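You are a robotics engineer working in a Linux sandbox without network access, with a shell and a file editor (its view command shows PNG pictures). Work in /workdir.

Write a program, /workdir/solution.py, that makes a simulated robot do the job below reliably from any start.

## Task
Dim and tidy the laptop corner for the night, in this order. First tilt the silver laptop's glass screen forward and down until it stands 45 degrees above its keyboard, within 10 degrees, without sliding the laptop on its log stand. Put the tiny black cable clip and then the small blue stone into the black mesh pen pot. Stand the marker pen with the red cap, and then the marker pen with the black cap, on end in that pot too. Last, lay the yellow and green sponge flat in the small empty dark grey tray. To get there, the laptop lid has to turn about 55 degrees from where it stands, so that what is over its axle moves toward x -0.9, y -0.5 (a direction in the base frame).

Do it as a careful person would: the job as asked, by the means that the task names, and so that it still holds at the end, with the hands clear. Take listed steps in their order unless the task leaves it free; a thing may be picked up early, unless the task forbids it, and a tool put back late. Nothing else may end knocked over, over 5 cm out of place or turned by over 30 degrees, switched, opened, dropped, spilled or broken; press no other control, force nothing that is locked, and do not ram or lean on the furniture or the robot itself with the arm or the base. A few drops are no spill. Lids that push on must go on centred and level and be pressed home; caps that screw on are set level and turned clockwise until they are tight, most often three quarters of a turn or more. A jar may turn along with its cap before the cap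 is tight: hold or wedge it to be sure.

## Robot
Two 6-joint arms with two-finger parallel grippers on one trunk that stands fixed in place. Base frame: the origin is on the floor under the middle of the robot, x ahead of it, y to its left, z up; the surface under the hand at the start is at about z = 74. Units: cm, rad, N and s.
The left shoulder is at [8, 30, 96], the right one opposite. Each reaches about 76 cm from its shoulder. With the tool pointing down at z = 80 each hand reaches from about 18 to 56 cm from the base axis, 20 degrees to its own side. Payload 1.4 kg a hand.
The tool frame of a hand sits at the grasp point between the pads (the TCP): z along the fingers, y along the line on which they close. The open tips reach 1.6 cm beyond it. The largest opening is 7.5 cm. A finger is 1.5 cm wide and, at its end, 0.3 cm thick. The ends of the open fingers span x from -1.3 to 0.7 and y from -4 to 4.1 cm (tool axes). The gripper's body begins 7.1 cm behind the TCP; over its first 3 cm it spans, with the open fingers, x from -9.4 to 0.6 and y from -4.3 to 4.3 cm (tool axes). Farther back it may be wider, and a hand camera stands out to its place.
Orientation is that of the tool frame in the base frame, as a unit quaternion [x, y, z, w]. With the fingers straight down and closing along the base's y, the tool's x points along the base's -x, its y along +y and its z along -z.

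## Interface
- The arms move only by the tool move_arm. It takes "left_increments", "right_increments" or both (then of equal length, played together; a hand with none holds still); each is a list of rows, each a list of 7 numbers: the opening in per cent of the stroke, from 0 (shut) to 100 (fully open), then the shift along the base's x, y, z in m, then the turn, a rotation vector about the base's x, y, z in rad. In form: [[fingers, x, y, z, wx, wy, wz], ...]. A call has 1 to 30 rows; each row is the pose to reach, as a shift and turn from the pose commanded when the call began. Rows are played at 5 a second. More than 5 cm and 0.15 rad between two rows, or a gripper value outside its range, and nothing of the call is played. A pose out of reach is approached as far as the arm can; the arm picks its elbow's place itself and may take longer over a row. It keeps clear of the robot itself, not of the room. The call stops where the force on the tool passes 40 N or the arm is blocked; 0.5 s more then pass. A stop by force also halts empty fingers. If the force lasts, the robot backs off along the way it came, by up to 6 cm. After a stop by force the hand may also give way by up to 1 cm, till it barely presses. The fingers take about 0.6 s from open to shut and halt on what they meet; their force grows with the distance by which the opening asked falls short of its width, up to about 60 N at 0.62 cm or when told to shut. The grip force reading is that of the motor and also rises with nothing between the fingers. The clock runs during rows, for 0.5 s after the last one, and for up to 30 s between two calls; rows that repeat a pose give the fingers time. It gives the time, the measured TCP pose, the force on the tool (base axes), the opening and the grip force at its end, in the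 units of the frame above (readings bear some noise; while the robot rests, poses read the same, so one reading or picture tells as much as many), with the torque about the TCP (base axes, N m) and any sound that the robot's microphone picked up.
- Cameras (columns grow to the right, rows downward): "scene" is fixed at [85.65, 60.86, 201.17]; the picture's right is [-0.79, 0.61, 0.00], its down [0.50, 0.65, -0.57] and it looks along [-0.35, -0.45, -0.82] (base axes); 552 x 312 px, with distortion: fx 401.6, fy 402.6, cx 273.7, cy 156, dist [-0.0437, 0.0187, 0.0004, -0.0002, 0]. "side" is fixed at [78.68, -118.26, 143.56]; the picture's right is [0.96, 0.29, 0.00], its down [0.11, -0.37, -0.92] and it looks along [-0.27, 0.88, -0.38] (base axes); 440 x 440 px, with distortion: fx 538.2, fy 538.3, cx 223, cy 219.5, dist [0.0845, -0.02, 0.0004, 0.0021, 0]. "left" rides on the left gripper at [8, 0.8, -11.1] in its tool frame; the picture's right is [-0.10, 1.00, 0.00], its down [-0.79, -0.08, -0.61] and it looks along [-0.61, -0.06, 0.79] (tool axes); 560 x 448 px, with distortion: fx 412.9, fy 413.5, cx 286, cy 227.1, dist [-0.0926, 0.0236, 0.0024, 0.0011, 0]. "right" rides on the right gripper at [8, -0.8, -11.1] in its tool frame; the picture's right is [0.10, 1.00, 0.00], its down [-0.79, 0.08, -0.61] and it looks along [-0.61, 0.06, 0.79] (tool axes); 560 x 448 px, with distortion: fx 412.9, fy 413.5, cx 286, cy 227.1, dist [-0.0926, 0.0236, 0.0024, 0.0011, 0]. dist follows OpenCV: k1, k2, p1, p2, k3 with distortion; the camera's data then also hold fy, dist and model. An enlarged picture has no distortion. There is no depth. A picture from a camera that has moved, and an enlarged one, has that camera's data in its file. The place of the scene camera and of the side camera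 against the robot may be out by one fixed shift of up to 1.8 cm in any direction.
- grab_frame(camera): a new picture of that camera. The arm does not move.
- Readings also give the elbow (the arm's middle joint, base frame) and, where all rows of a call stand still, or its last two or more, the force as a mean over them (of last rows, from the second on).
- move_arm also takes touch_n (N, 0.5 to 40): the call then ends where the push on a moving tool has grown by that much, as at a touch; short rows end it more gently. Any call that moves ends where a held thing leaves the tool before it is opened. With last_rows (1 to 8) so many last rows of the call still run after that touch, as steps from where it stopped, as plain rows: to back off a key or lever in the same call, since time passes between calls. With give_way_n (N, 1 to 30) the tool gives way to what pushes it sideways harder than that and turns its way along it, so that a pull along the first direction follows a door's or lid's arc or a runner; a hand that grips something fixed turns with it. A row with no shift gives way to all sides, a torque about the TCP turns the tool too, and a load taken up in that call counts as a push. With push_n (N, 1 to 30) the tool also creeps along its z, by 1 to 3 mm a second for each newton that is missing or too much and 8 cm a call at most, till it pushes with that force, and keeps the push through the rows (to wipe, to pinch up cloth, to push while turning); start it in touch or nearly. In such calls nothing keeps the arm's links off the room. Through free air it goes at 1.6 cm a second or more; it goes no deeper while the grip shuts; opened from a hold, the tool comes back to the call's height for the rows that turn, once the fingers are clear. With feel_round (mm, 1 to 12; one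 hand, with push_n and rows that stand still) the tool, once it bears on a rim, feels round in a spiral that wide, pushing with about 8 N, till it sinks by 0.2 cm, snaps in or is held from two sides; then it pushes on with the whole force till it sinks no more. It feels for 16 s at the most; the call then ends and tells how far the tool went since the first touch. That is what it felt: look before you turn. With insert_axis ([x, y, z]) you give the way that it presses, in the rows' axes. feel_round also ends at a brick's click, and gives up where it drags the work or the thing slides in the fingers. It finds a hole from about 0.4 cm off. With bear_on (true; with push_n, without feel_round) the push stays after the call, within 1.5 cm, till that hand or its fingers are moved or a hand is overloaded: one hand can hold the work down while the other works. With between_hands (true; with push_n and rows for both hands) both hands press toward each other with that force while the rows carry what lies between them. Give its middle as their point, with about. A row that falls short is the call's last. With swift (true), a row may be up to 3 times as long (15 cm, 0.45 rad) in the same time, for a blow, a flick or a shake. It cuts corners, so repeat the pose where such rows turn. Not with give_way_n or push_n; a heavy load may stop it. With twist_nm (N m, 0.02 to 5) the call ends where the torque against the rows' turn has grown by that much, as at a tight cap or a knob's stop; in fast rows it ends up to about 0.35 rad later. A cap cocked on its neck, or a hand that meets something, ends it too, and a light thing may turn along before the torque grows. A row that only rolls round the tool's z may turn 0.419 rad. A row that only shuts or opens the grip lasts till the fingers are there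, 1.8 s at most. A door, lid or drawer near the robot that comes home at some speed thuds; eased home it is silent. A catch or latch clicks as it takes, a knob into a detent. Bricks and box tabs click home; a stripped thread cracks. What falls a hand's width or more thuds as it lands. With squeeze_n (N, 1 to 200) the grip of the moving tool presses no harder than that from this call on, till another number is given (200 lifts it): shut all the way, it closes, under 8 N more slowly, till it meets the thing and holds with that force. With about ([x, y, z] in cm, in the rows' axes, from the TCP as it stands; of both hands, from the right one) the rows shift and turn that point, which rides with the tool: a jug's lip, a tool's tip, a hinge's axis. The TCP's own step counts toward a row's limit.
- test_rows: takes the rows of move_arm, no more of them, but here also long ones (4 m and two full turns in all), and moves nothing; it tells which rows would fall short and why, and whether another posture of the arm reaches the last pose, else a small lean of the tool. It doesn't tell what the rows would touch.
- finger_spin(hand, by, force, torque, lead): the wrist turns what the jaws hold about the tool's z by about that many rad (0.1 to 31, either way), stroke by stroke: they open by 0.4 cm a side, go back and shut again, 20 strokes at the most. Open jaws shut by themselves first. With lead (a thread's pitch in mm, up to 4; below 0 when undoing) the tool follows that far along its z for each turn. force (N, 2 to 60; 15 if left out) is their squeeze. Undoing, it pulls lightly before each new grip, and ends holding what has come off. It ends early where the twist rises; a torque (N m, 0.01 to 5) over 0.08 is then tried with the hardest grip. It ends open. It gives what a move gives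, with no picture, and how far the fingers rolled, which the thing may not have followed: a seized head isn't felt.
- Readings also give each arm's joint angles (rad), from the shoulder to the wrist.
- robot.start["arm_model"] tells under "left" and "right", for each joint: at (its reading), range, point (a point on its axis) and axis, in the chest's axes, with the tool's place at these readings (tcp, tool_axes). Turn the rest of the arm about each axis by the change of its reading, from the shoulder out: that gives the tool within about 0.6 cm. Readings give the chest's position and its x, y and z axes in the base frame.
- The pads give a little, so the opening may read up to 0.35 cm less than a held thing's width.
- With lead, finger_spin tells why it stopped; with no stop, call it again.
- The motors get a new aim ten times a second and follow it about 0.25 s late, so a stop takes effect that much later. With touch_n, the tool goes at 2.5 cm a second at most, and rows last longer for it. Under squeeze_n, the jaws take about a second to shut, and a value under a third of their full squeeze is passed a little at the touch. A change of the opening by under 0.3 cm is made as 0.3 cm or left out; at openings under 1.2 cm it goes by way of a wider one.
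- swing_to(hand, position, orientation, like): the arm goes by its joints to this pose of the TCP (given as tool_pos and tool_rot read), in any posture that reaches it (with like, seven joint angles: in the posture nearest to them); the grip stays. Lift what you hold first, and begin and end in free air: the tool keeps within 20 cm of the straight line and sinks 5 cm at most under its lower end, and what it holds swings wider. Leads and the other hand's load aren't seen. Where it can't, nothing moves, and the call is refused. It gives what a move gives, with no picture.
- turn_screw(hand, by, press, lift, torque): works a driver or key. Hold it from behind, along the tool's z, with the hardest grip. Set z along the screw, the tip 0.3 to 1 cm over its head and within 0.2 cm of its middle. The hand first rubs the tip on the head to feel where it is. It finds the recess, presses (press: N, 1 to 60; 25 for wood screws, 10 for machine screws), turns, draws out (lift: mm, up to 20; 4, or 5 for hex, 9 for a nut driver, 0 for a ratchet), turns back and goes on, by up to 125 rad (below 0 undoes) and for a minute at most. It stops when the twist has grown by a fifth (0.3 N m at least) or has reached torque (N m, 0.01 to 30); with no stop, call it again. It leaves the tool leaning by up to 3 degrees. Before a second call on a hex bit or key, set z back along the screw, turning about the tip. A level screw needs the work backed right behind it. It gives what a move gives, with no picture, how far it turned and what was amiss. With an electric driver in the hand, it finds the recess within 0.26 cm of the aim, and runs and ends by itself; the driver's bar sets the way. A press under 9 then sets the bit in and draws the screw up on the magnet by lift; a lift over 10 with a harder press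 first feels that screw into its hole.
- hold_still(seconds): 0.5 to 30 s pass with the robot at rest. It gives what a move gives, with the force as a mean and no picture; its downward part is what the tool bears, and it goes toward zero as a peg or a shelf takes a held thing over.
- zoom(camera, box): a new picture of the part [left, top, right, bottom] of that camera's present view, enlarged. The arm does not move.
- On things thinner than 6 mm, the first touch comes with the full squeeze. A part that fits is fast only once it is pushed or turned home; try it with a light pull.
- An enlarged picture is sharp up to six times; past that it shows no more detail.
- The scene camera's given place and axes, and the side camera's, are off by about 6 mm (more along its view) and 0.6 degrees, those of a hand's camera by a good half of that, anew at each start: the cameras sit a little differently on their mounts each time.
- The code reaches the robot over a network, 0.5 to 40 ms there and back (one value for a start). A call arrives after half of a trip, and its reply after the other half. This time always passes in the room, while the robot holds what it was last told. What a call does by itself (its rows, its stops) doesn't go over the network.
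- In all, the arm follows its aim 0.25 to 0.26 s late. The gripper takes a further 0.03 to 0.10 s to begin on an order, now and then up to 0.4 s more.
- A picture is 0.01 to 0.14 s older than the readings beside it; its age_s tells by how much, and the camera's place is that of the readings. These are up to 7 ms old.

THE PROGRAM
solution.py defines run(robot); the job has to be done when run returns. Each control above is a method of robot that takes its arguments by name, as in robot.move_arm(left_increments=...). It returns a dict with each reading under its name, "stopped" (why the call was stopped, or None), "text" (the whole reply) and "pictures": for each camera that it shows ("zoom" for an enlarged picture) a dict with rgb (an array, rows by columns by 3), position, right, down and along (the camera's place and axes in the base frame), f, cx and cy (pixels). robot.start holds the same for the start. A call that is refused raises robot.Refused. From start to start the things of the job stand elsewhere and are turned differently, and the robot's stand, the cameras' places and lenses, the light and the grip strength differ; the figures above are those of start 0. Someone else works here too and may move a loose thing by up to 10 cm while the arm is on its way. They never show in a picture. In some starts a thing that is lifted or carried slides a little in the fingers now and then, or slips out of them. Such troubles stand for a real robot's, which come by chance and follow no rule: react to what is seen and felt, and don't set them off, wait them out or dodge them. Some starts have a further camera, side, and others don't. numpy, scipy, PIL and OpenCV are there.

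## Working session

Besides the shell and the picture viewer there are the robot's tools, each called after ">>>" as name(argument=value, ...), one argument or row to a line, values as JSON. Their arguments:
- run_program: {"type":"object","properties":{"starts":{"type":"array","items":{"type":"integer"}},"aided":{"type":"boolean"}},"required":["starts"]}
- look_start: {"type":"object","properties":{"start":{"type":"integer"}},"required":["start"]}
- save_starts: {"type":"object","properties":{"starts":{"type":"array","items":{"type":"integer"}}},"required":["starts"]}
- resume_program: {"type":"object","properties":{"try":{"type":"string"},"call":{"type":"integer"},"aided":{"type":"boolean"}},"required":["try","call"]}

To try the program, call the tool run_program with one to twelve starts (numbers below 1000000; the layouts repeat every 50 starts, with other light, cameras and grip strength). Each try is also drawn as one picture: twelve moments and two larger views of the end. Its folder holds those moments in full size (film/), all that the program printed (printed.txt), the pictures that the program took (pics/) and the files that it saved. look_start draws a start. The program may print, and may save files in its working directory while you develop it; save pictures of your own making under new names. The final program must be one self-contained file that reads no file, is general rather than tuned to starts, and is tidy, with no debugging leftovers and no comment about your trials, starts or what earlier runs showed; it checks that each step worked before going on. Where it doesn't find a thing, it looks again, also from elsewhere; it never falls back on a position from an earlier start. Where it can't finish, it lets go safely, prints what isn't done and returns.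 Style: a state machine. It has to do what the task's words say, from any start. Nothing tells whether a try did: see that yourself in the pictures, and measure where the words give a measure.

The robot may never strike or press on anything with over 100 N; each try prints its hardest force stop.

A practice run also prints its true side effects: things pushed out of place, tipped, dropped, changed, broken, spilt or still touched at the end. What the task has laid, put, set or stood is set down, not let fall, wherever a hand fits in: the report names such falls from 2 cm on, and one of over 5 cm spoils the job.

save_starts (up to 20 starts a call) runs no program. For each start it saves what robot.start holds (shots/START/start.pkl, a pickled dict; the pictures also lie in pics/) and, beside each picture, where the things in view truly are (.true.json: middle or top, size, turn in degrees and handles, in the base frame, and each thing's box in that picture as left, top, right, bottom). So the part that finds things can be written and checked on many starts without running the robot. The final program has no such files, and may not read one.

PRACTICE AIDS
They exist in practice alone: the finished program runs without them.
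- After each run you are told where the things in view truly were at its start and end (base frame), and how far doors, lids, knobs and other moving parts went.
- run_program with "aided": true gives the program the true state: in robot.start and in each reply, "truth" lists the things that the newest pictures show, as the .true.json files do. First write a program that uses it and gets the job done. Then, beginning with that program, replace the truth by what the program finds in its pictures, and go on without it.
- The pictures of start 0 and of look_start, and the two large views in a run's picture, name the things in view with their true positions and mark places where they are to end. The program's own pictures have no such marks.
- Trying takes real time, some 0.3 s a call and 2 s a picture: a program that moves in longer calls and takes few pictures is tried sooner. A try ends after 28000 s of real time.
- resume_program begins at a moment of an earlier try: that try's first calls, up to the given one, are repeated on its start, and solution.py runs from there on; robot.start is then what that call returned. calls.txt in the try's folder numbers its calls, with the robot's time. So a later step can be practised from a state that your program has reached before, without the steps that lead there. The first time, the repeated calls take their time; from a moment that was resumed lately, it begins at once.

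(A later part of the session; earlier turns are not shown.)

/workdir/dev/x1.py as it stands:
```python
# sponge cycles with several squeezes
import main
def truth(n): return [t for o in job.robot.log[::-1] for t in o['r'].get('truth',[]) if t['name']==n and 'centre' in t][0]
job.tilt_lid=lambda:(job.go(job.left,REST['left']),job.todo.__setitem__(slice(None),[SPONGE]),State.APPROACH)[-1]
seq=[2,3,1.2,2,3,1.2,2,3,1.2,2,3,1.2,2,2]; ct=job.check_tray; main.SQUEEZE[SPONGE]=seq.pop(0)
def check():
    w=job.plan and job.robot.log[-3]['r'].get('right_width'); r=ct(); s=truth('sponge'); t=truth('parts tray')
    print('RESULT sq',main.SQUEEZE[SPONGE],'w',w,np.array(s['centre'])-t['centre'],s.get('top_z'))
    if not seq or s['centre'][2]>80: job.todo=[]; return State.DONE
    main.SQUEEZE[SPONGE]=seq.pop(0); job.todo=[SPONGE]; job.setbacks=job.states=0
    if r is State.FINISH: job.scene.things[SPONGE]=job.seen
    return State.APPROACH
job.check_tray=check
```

>>> run_program(
  starts=[403,406,411,417,423,429],
  aided=true,
)

```text
start 403: the program ran to its end; ended at 477 s after 190 calls; force stops 0; side effects: none; picture: runs/067_start403/film.png
truly, at the start (base frame, cm): laptop lid middle [59.0, 22.9, 95.8], turned to 100.1 degrees (shut 0.0, open 125.0); cable clip middle [31.6, -26.6, 75.1], turned -110.0 degrees; pen pot middle [55.1, -14.0, 78.9], turned 82.0 degrees; blue stone middle [28.3, -17.2, 75.2], turned 176.0 degrees; marker pen middle [41.8, -37.0, 74.9], turned 63.0 degrees; pen pot top [55.1, -14.0, 74.4], turned 82.0 degrees; marker pen middle [38.9, -8.4, 74.9], turned -4.0 degrees; sponge middle [37.0, -16.9, 75.6]; parts tray top [56.0, -27.0, 74.3], turned -90.0 degrees; laptop control key middle [39.7, 27.0, 84.2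], slid to -0.0 (shut 0.0, open 0.2); laptop shift key middle [42.1, 27.1, 84.2], slid to -0.0 (shut 0.0, open 0.2); laptop caps key middle [43.5, 29.2, 84.2], slid to -0.0 (shut 0.0, open 0.2); laptop function key middle [40.8, 25.1, 84.2], slid to -0.0 (shut 0.0, open 0.2); laptop a key middle [44.6, 27.3, 84.2], slid to -0.0 (shut 0.0, open 0.2); laptop tab key middle [45.3, 30.2, 84.2], slid to -0.0 (shut 0.0, open 0.2); laptop z key middle [43.8, 24.3, 84.2], slid to -0.0 (shut 0.0, open 0.2)
truly, at the end (base frame, cm): laptop lid middle [50.5, 18.0, 92.8], turned to 45.6 degrees (shut 0.0, open 125.0); cable clip middle [52.8, -14.0, 75.5], turned 98.0 degrees; pen pot middle [55.3, -13.9, 78.9], turned 83.0 degrees; blue stone middle [57.4, -14.0, 75.6], turned -117.0 degrees; marker pen middle [54.3, -11.7, 81.1], turned -74.0 degrees; pen pot top [55.3, -13.9, 74.4], turned 83.0 degrees; marker pen middle [55.8, -13.8, 80.6], turned 44.0 degrees; sponge middle [55.4, -27.3, 76.0]; parts tray top [56.0, -27.0, 74.3], turned -90.0 degrees; computer mouse middle [41.5, -58.1, 76.1], turned -92.0 degrees; computer mouse scroll wheel middle [44.2, -57.9, 76.7], turned to -0.0 degrees (shut 0.0, open 360.0); charging pad middle [51.2, -50.0, 74.5], turned -90.0 degrees; parts tray middle [56.0, -27.0, 74.8], turned -90.0 degrees; laptop middle [47.9, 14.5, 83.5], turned -60.0 degrees; midi keyboard tenor d key middle [67.6, -35.8, 79.4], turned to -0.0 degrees (shut 0.0, open 3.0); log laptop stand middle [47.1, 14.9, 78.4], turned -60.0 degrees
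truly, parts that move: laptop lid turns from 0 (shut) to 125 (open) degrees: 100.1 at the start, 45.6 to 100.1 on the way, 45.6 at the end; laptop control key slides from 0 (shut) to 2 (open) mm: -0 at the start, -0 to -0 on the way, -0 at the end; laptop shift key slides from 0 (shut) to 2 (open) mm: -0 at the start, -0 to -0 on the way, -0 at the end; laptop caps key slides from 0 (shut) to 2 (open) mm: -0 at the start, -0 to -0 on the way, -0 at the end; laptop function key slides from 0 (shut) to 2 (open) mm: -0 at the start, -0 to -0 on the way, -0 at the end; laptop a key slides from 0 (shut) to 2 (open) mm: -0 at the start, -0 to -0 on the way, -0 at the end; laptop tab key slides from 0 (shut) to 2 (open) mm: -0 at the start, -0 to -0 on the way, -0 at the end; laptop z key slides from 0 (shut) to 2 (open) mm: -0 at the start, -0 to -0 on the way, -0 at the end
{'OPENBLAS_NUM_THREADS': '1', 'OMP_NUM_THREADS': '1'} 2
Setback in GRASP: stopped in row 6 (right hand): the held thing left the tool; the commanded pose is now the measured one
cpu 78 calls 191 MB 455

start 406: the program ran to its end; ended at 452 s after 178 calls; force stops 0; side effects: none; picture: runs/067_start406/film.png
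truly, at the start (base frame, cm): laptop lid middle [59.0, 22.9, 95.8], turned to 100.1 degrees (shut 0.0, open 125.0); cable clip middle [42.5, -15.6, 75.1], turned -179.0 degrees; pen pot middle [55.1, -15.3, 78.9], turned 17.0 degrees; blue stone middle [33.4, -8.0, 75.2], turned 12.0 degrees; marker pen middle [42.6, -31.7, 74.9], turned -98.0 degrees; pen pot top [55.1, -15.3, 74.4], turned 17.0 degrees; marker pen middle [46.0, -15.0, 74.9], turned -90.0 degrees; sponge middle [32.6, -27.4, 75.6]; parts tray top [53.8, -32.5, 74.3], turned 133.0 degrees; laptop control key middle [39.7, 27.0, 84.2], slid to -0.0 (shut 0.0, open 0.2); laptop shift key middle [42.1, 27.1, 84.2], slid to -0.0 (shut 0.0, open 0.2); laptop caps key middle [43.5, 29.2, 84.2], slid to -0.0 (shut 0.0, open 0.2); laptop function key middle [40.8, 25.1, 84.2], slid to -0.0 (shut 0.0, open 0.2); laptop a key middle [44.6, 27.3, 84.2], slid to -0.0 (shut 0.0, open 0.2); laptop tab key middle [45.3, 30.2, 84.2], slid to -0.0 (shut 0.0, open 0.2); laptop z key middle [43.8, 24.3, 84.2], slid to -0.0 (shut 0.0, open 0.2)
truly, at the end (base frame, cm): laptop lid middle [50.6, 18.1, 92.9], turned to 46.4 degrees (shut 0.0, open 125.0); cable clip middle [57.0, -16.1, 75.5], turned -151.0 degrees; pen pot middle [55.0, -15.1, 78.9], turned 17.0 degrees; blue stone middle [56.4, -13.5, 75.6], turned 92.0 degrees; marker pen middle [53.4, -16.6, 81.1], turned -143.0 degrees; pen pot top [55.0, -15.1, 74.4], turned 17.0 degrees; marker pen middle [53.3, -13.5, 81.1], turned -19.0 degrees; sponge middle [54.0, -32.7, 76.0]; parts tray top [53.8, -32.5, 74.3], turned 132.0 degrees; laptop shift key middle [42.1, 27.1, 84.2], slid to -0.0 (shut 0.0, open 0.2); computer mouse middle [41.5, -58.1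, 76.1], turned -92.0 degrees; computer mouse scroll wheel middle [44.2, -57.9, 76.7], turned to -0.0 degrees (shut 0.0, open 360.0); parts tray middle [53.8, -32.5, 74.8], turned 132.0 degrees; charging pad middle [51.2, -50.0, 74.5], turned -90.0 degrees; laptop space key middle [45.7, 16.6, 84.2], slid to -0.0 (shut 0.0, open 0.2); laptop middle [47.9, 14.5, 83.5], turned -60.0 degrees
truly, parts that move: laptop lid turns from 0 (shut) to 125 (open) degrees: 100.1 at the start, 46.4 to 100.1 on the way, 46.4 at the end; laptop control key slides from 0 (shut) to 2 (open) mm: -0 at the start, -0 to -0 on the way, -0 at the end; laptop shift key slides from 0 (shut) to 2 (open) mm: -0 at the start, -0 to -0 on the way, -0 at the end; laptop caps key slides from 0 (shut) to 2 (open) mm: -0 at the start, -0 to -0 on the way, -0 at the end; laptop function key slides from 0 (shut) to 2 (open) mm: -0 at the start, -0 to -0 on the way, -0 at the end; laptop a key slides from 0 (shut) to 2 (open) mm: -0 at the start, -0 to -0 on the way, -0 at the end; laptop tab key slides from 0 (shut) to 2 (open) mm: -0 at the start, -0 to -0 on the way, -0 at the end; laptop z key slides from 0 (shut) to 2 (open) mm: -0 at the start, -0 to -0 on the way, -0 at the end
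{'OPENBLAS_NUM_THREADS': '1', 'OMP_NUM_THREADS': '1'} 2
cpu 76 calls 179 MB 441

start 411: the program ran to its end; ended at 580 s after 229 calls; force stops 0; side effects: none; picture: runs/067_start411/film.png
truly, at the start (base frame, cm): laptop lid middle [59.0, 32.9, 95.8], turned to 100.1 degrees (shut 0.0, open 125.0); cable clip middle [28.4, -22.9, 75.1], turned 175.0 degrees; pen pot middle [57.0, -2.0, 78.9], turned -90.0 degrees; blue stone middle [40.3, -3.0, 75.2], turned 85.0 degrees; marker pen middle [39.2, -29.9, 74.9], turned -81.0 degrees; pen pot top [57.0, -2.0, 74.4], turned -90.0 degrees; marker pen middle [46.7, -4.7, 74.9], turned -78.0 degrees; sponge middle [34.0, -13.8, 75.6]; parts tray top [51.8, -19.8, 74.3], turned -93.0 degrees; laptop caps key middle [43.5, 39.2, 84.2], slid to -0.0 (shut 0.0, open 0.2); laptop control key middle [39.7, 37.0, 84.2], slid to -0.0 (shut 0.0, open 0.2); laptop escape key middle [47.2, 41.3, 84.2], slid to -0.0 (shut 0.0, open 0.2); laptop shift key middle [42.1, 37.1, 84.2], slid to -0.0 (shut 0.0, open 0.2); laptop a key middle [44.6, 37.3, 84.2], slid to -0.0 (shut 0.0, open 0.2); laptop function key middle [40.8, 35.1, 84.2], slid to -0.0 (shut 0.0, open 0.2); laptop q key middle [46.4, 38.3, 84.2], slid to -0.0 (shut 0.0, open 0.2)
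truly, at the end (base frame, cm): laptop lid middle [50.4, 28.0, 92.7], turned to 45.4 degrees (shut 0.0, open 125.0); cable clip middle [57.4, 1.1, 75.5], turned -180.0 degrees; pen pot middle [58.8, -0.7, 78.9], turned -95.0 degrees; blue stone middle [59.2, -2.8, 75.6], turned -48.0 degrees; marker pen middle [59.3, -0.8, 80.5], turned 178.0 degrees; pen pot top [58.8, -0.7, 74.4], turned -95.0 degrees; marker pen middle [59.4, 1.3, 81.1], turned 32.0 degrees; sponge middle [51.6, -20.0, 76.0]; parts tray top [51.7, -19.8, 74.3], turned -93.0 degrees; laptop control key middle [39.7, 37.0, 84.2], slid to -0.0 (shut 0.0, open 0.2); laptop shift key middle [42.1, 37.1, 84.2], slid to -0.0 (shut 0.0, open 0.2); computer mouse middle [41.5, -48.1, 76.1], turned -92.0 degrees; computer mouse scroll wheel middle [44.2, -47.9, 76.7], turned to -0.0 degrees (shut 0.0, open 360.0); charging pad middle [51.2, -40.0, 74.5], turned -90.0 degrees; laptop space key middle [45.7, 26.6, 84.2], slid to -0.0 (shut 0.0, open 0.2); laptop middle [47.9, 24.5, 83.5], turned -60.0 degrees
truly, parts that move: laptop lid turns from 0 (shut) to 125 (open) degrees: 100.1 at the start, 45.4 to 100.1 on the way, 45.4 at the end; laptop caps key slides from 0 (shut) to 2 (open) mm: -0 at the start, -0 to -0 on the way, -0 at the end; laptop control key slides from 0 (shut) to 2 (open) mm: -0 at the start, -0 to -0 on the way, -0 at the end; laptop escape key slides from 0 (shut) to 2 (open) mm: -0 at the start, -0 to -0 on the way, -0 at the end; laptop shift key slides from 0 (shut) to 2 (open) mm: -0 at the start, -0 to -0 on the way, -0 at the end; laptop a key slides from 0 (shut) to 2 (open) mm: -0 at the start, -0 to -0 on the way, -0 at the end; laptop function key slides from 0 (shut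) to 2 (open) mm: -0 at the start, -0 to -0 on the way, -0 at the end; laptop q key slides from 0 (shut) to 2 (open) mm: -0 at the start, -0 to -0 on the way, -0 at the end
{'OPENBLAS_NUM_THREADS': '1', 'OMP_NUM_THREADS': '1'} 2
cpu 98 calls 230 MB 448

start 417: the program ran to its end; ended at 455 s after 186 calls; force stops 0; side effects: none; picture: runs/067_start417/film.png
truly, at the start (base frame, cm): laptop lid middle [64.0, 32.9, 95.8], turned to 100.1 degrees (shut 0.0, open 125.0); cable clip middle [45.7, -6.9, 75.1], turned 116.0 degrees; pen pot middle [62.0, -2.0, 78.9], turned -90.0 degrees; blue stone middle [44.7, 1.0, 75.2], turned -91.0 degrees; marker pen middle [48.0, -28.9, 74.9], turned -168.0 degrees; pen pot top [62.0, -2.0, 74.4], turned -90.0 degrees; marker pen middle [51.0, -5.0, 74.9], turned -90.0 degrees; sponge middle [35.5, -10.3, 75.6]; parts tray top [59.4, -16.4, 74.3], turned -108.0 degrees; laptop alt key middle [46.9, 33.2, 84.2], slid to -0.0 (shut 0.0, open 0.2); laptop function key middle [45.8, 35.1, 84.2], slid to -0.0 (shut 0.0, open 0.2); laptop control key middle [44.7, 37.0, 84.2], slid to -0.0 (shut 0.0, open 0.2); laptop z key middle [48.8, 34.3, 84.2], slid to -0.0 (shut 0.0, open 0.2); laptop shift key middle [47.1, 37.1, 84.2], slid to -0.0 (shut 0.0, open 0.2); laptop x key middle [49.9, 32.4, 84.2], slid to -0.0 (shut 0.0, open 0.2); laptop c key middle [51.0, 30.5, 84.2], slid to -0.0 (shut 0.0, open 0.2)
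truly, at the end (base frame, cm): laptop lid middle [55.8, 28.2, 93.1], turned to 48.2 degrees (shut 0.0, open 125.0); cable clip middle [59.9, -0.5, 75.1], turned 30.0 degrees; pen pot middle [61.4, -2.3, 78.9], turned -91.0 degrees; blue stone middle [59.9, -2.8, 75.8], turned -150.0 degrees; marker pen middle [63.7, -2.3, 81.2], turned 160.0 degrees; pen pot top [61.4, -2.3, 74.4], turned -91.0 degrees; marker pen middle [62.2, -4.0, 81.1], turned 30.0 degrees; sponge middle [59.1, -16.6, 76.0]; parts tray top [59.4, -16.4, 74.3], turned -108.0 degrees; laptop shift key middle [47.1, 37.1, 84.2], slid to -0.0 (shut 0.0, open 0.2); computer mouse middle [46.5, -48.1, 76.1], turned -92.0 degrees; computer mouse scroll wheel middle [49.2, -47.9, 76.7], turned to -0.0 degrees (shut 0.0, open 360.0); charging pad middle [56.2, -40.0, 74.5], turned -90.0 degrees; laptop space key middle [50.7, 26.6, 84.2], slid to -0.0 (shut 0.0, open 0.2); laptop middle [52.9, 24.5, 83.5], turned -60.0 degrees; log laptop stand middle [52.1, 24.9, 78.4], turned -60.0 degrees
truly, parts that move: laptop lid turns from 0 (shut) to 125 (open) degrees: 100.1 at the start, 48.2 to 100.1 on the way, 48.2 at the end; laptop alt key slides from 0 (shut) to 2 (open) mm: -0 at the start, -0 to -0 on the way, -0 at the end; laptop function key slides from 0 (shut) to 2 (open) mm: -0 at the start, -0 to -0 on the way, -0 at the end; laptop control key slides from 0 (shut) to 2 (open) mm: -0 at the start, -0 to -0 on the way, -0 at the end; laptop z key slides from 0 (shut) to 2 (open) mm: -0 at the start, -0 to -0 on the way, -0 at the end; laptop shift key slides from 0 (shut) to 2 (open) mm: -0 at the start, -0 to -0 on the way, -0 at the end; laptop x key slides from 0 (shut) to 2 (open) mm: -0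 at the start, -0 to -0 on the way, -0 at the end; laptop c key slides from 0 (shut) to 2 (open) mm: -0 at the start, -0 to -0 on the way, -0 at the end
{'OPENBLAS_NUM_THREADS': '1', 'OMP_NUM_THREADS': '1'} 2
cpu 70 calls 187 MB 442

start 423: the program ran to its end; ended at 446 s after 189 calls; force stops 0; side effects: none; picture: runs/067_start423/film.png
truly, at the start (base frame, cm): laptop lid middle [64.0, 32.9, 95.8], turned to 100.1 degrees (shut 0.0, open 125.0); cable clip middle [44.7, -26.3, 75.1], turned -150.0 degrees; pen pot middle [61.1, -5.1, 78.9], turned 1.0 degrees; blue stone middle [33.5, 1.8, 75.2], turned -114.0 degrees; marker pen middle [46.8, -18.8, 74.9], turned -168.0 degrees; pen pot top [61.1, -5.1, 74.4], turned 1.0 degrees; marker pen middle [53.3, -8.2, 74.9], turned 87.0 degrees; sponge middle [41.0, -7.3, 75.6]; parts tray top [61.0, -17.0, 74.3], turned -90.0 degrees; laptop shift key middle [47.1, 37.1, 84.2], slid to -0.0 (shut 0.0, open 0.2); laptop escape key middle [52.2, 41.3, 84.2], slid to -0.0 (shut 0.0, open 0.2); computer mouse middle [46.5, -48.1, 76.1], turned -92.0 degrees; computer mouse scroll wheel middle [49.2, -47.9, 76.7], turned to -0.0 degrees (shut 0.0, open 360.0); charging pad middle [56.2, -40.0, 74.5], turned -90.0 degrees; parts tray middle [61.0, -17.0, 74.8], turned -90.0 degrees; laptop r key middle [54.7, 32.6, 84.2], slid to -0.0 (shut 0.0, open 0.2)
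truly, at the end (base frame, cm): laptop lid middle [55.0, 27.8, 92.3], turned to 41.9 degrees (shut 0.0, open 125.0); cable clip middle [60.1, -3.7, 75.5], turned 142.0 degrees; pen pot middle [61.6, -5.5, 78.9], turned 0.0 degrees; blue stone middle [62.7, -6.5, 75.8], turned -92.0 degrees; marker pen middle [62.6, -3.8, 81.1], turned 0.0 degrees; pen pot top [61.6, -5.5, 74.4], turned 0.0 degrees; marker pen middle [59.9, -6.1, 81.1], turned 20.0 degrees; sponge middle [61.0, -16.8, 76.0]; parts tray top [61.0, -17.0, 74.3], turned -90.0 degrees; laptop shift key middle [47.1, 37.1, 84.2], slid to -0.0 (shut 0.0, open 0.2); computer mouse middle [46.5, -48.1, 76.1], turned -92.0 degrees; computer mouse scroll wheel middle [49.2, -47.9, 76.7], turned to -0.0 degrees (shut 0.0, open 360.0); laptop v key middle [52.1, 28.6, 84.2], slid to -0.0 (shut 0.0, open 0.2); laptop space key middle [50.7, 26.6, 84.2], slid to -0.0 (shut 0.0, open 0.2); laptop r key middle [54.7, 32.6, 84.2], slid to -0.0 (shut 0.0, open 0.2); charging pad middle [56.2, -40.0, 74.5], turned -90.0 degrees
truly, parts that move: laptop lid turns from 0 (shut) to 125 (open) degrees: 100.1 at the start, 41.9 to 100.1 on the way, 41.9 at the end; laptop shift key slides from 0 (shut) to 2 (open) mm: -0 at the start, -0 to -0 on the way, -0 at the end; laptop escape key slides from 0 (shut) to 2 (open) mm: -0 at the start, -0 to -0 on the way, -0 at the end; computer mouse scroll wheel turns from 0 (shut) to 360 (open) degrees: -0 at the start, -0 to -0 on the way, -0 at the end; laptop r key slides from 0 (shut) to 2 (open) mm: -0 at the start, -0 to -0 on the way, -0 at the end; midi keyboard tenor d key turns from 0 (shut) to 3 (open) degrees: -0 at the start, -0 to -0 on the way, -0 at the end; laptop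 control key slides from 0 (shut) to 2 (open) mm: -0 at the start, -0 to -0 on the way, -0 at the end; laptop caps key slides from 0 (shut) to 2 (open) mm: -0 at the start, -0 to -0 on the way, -0 at the end
{'OPENBLAS_NUM_THREADS': '1', 'OMP_NUM_THREADS': '1'} 2
cpu 65 calls 190 MB 443

start 429: the program ran to its end; ended at 545 s after 217 calls; force stops 0; side effects: none; picture: runs/067_start429/film.png
truly, at the start (base frame, cm): laptop lid middle [64.0, 27.9, 95.8], turned to 100.1 degrees (shut 0.0, open 125.0); cable clip middle [36.1, -27.5, 75.1], turned 44.0 degrees; pen pot middle [59.1, -9.2, 78.9], turned -177.0 degrees; blue stone middle [33.4, -10.1, 75.2], turned -25.0 degrees; marker pen middle [46.8, -33.0, 74.9], turned 81.0 degrees; pen pot top [59.1, -9.2, 74.4], turned -177.0 degrees; marker pen middle [51.0, -10.0, 74.9], turned -90.0 degrees; sponge middle [42.7, -9.6, 75.6]; parts tray top [58.7, -30.4, 74.3], turned -108.0 degrees; laptop control key middle [44.7, 32.0, 84.2], slid to -0.0 (shut 0.0, open 0.2); laptop function key middle [45.8, 30.1, 84.2], slid to -0.0 (shut 0.0, open 0.2); laptop alt key middle [46.9, 28.2, 84.2], slid to -0.0 (shut 0.0, open 0.2); laptop shift key middle [47.1, 32.1, 84.2], slid to -0.0 (shut 0.0, open 0.2); laptop z key middle [48.8, 29.3, 84.2], slid to -0.0 (shut 0.0, open 0.2); laptop caps key middle [48.5, 34.2, 84.2], slid to -0.0 (shut 0.0, open 0.2); laptop a key middle [49.6, 32.3, 84.2], slid to -0.0 (shut 0.0, open 0.2)
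truly, at the end (base frame, cm): laptop lid middle [55.7, 23.1, 93.0], turned to 47.4 degrees (shut 0.0, open 125.0); cable clip middle [57.9, -11.0, 75.5], turned 34.0 degrees; pen pot middle [58.9, -9.1, 78.9], turned -175.0 degrees; blue stone middle [57.4, -8.2, 75.8], turned -133.0 degrees; marker pen middle [58.4, -9.5, 80.5], turned -155.0 degrees; pen pot top [58.9, -9.1, 74.4], turned -175.0 degrees; marker pen middle [59.5, -6.8, 81.1], turned 27.0 degrees; sponge middle [58.5, -30.2, 76.0]; parts tray top [58.7, -30.4, 74.3], turned -108.0 degrees; computer mouse middle [46.5, -53.1, 76.1], turned -92.0 degrees; computer mouse scroll wheel middle [49.2, -52.9, 76.7], turned to -0.0 degrees (shut 0.0, open 360.0); charging pad middle [56.2, -45.0, 74.5], turned -90.0 degrees; parts tray middle [58.7, -30.4, 74.8], turned -108.0 degrees; laptop space key middle [50.7, 21.6, 84.2], slid to -0.0 (shut 0.0, open 0.2); laptop middle [52.9, 19.5, 83.5], turned -60.0 degrees; log laptop stand middle [52.1, 19.9, 78.4], turned -60.0 degrees
truly, parts that move: laptop lid turns from 0 (shut) to 125 (open) degrees: 100.1 at the start, 47.4 to 100.1 on the way, 47.4 at the end; laptop control key slides from 0 (shut) to 2 (open) mm: -0 at the start, -0 to -0 on the way, -0 at the end; laptop function key slides from 0 (shut) to 2 (open) mm: -0 at the start, -0 to -0 on the way, -0 at the end; laptop alt key slides from 0 (shut) to 2 (open) mm: -0 at the start, -0 to -0 on the way, -0 at the end; laptop shift key slides from 0 (shut) to 2 (open) mm: -0 at the start, -0 to -0 on the way, -0 at the end; laptop z key slides from 0 (shut) to 2 (open) mm: -0 at the start, -0 to -0 on the way, -0 at the end; laptop caps key slides from 0 (shut) to 2 (open) mm: -0 at the start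, -0 to -0 on the way, -0 at the end; laptop a key slides from 0 (shut) to 2 (open) mm: -0 at the start, -0 to -0 on the way, -0 at the end
{'OPENBLAS_NUM_THREADS': '1', 'OMP_NUM_THREADS': '1'} 2
Setback in APPROACH: the cable clip is not where it was
cpu 114 calls 218 MB 528
```

```bash
cd /workdir && ls && cat build.sh && wc -l src/*
```

```text
__pycache__
build.sh
dev
main.py
pics
runs
shots
solution.py
src
start0
view
#!/bin/sh
# ./build.sh [final | RUN CALL [STATE]]   (EXP=x1.py STOP=approach in the environment)
cd /workdir; cat src/p*.py > main.py; python3 -c "import ast;ast.parse(open('main.py').read())"
if [ "$1" = final ]; then grep -v "# dev$" main.py > solution.py; python3 -c "import ast;ast.parse(open('solution.py').read())"; exit; fi
cp dev/wrap.py solution.py
if [ -n "$2" ]; then sed -i "s/^RESUME=None/RESUME=('$1',$2,'$3')/" solution.py; fi
if [ -n "$EXP" ]; then sed -i "s/^EXP=None/EXP='$EXP'/" solution.py; fi
if [ -n "$STOP" ]; then sed -i "s/^STOP=None/STOP='$STOP'/" solution.py; fi
   118 src/p1_geometry.py
   243 src/p2_arm.py
   670 src/p3_vision.py
   241 src/p4_scene.py
   487 src/p5_plans.py
   561 src/p6_job.py
  2320 total
```

```bash
cd /workdir/dev && cat t117.py | head -40; python3 t117.py ../runs/067_* 2>&1 | tail -20; ls ../runs | tail -12
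```

```text
from off import *
for run in sys.argv[1:]:
    try: G=Log(run)
    except Exception: continue
    ev=[]; prev={}; last={}
    for i in range(len(G.L)):
        T=[t for t in G.truth(i) if 'centre' in t]; P=[t for t in T if t['name']=='pen pot']
        if not P: continue
        p=np.array(P[0]['centre'])*[1,1,0]+[0,0,74]
        M=[t for t in T if t['name']=='marker pen']
        if len(M)<2: continue
        for k,t in enumerate(M):
            c=np.array(t['centre'])-p
            if np.hypot(*c[:2])<4 and 6<c[2]<9.5:
                lean=abs(90-t['tilt']); last[k]=(lean,round(c[2],1),round(np.hypot(*c[:2]),1))
                if lean>=20 and prev.get(k,0)<20: ev.append(f"m{k}@{i}{G.state(i)[:5]}")
                prev[k]=lean
    print(run,[tuple(map(float,v)) for v in last.values()],*ev)
../runs/067_start403 [(1.0, 7.1, 2.4), (5.0, 6.6, 0.5)]
../runs/067_start406 [(11.0, 7.1, 2.2), (0.0, 7.1, 2.3)]
../runs/067_start411 [(30.0, 6.5, 0.5), (0.0, 7.1, 2.1)] m0@153stand m0@156stand
../runs/067_start417 [(3.0, 7.2, 2.3), (0.0, 7.1, 1.9)]
../runs/067_start423 [(0.0, 7.1, 2.0), (0.0, 7.1, 1.8)]
../runs/067_start429 [(31.0, 6.5, 0.6), (0.0, 7.1, 2.4)] m0@119stand
064_start421
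064_start434
064_start446
064_start449
065_start402
066_start402
067_start403
067_start406
067_start411
067_start417
067_start423
067_start429
```

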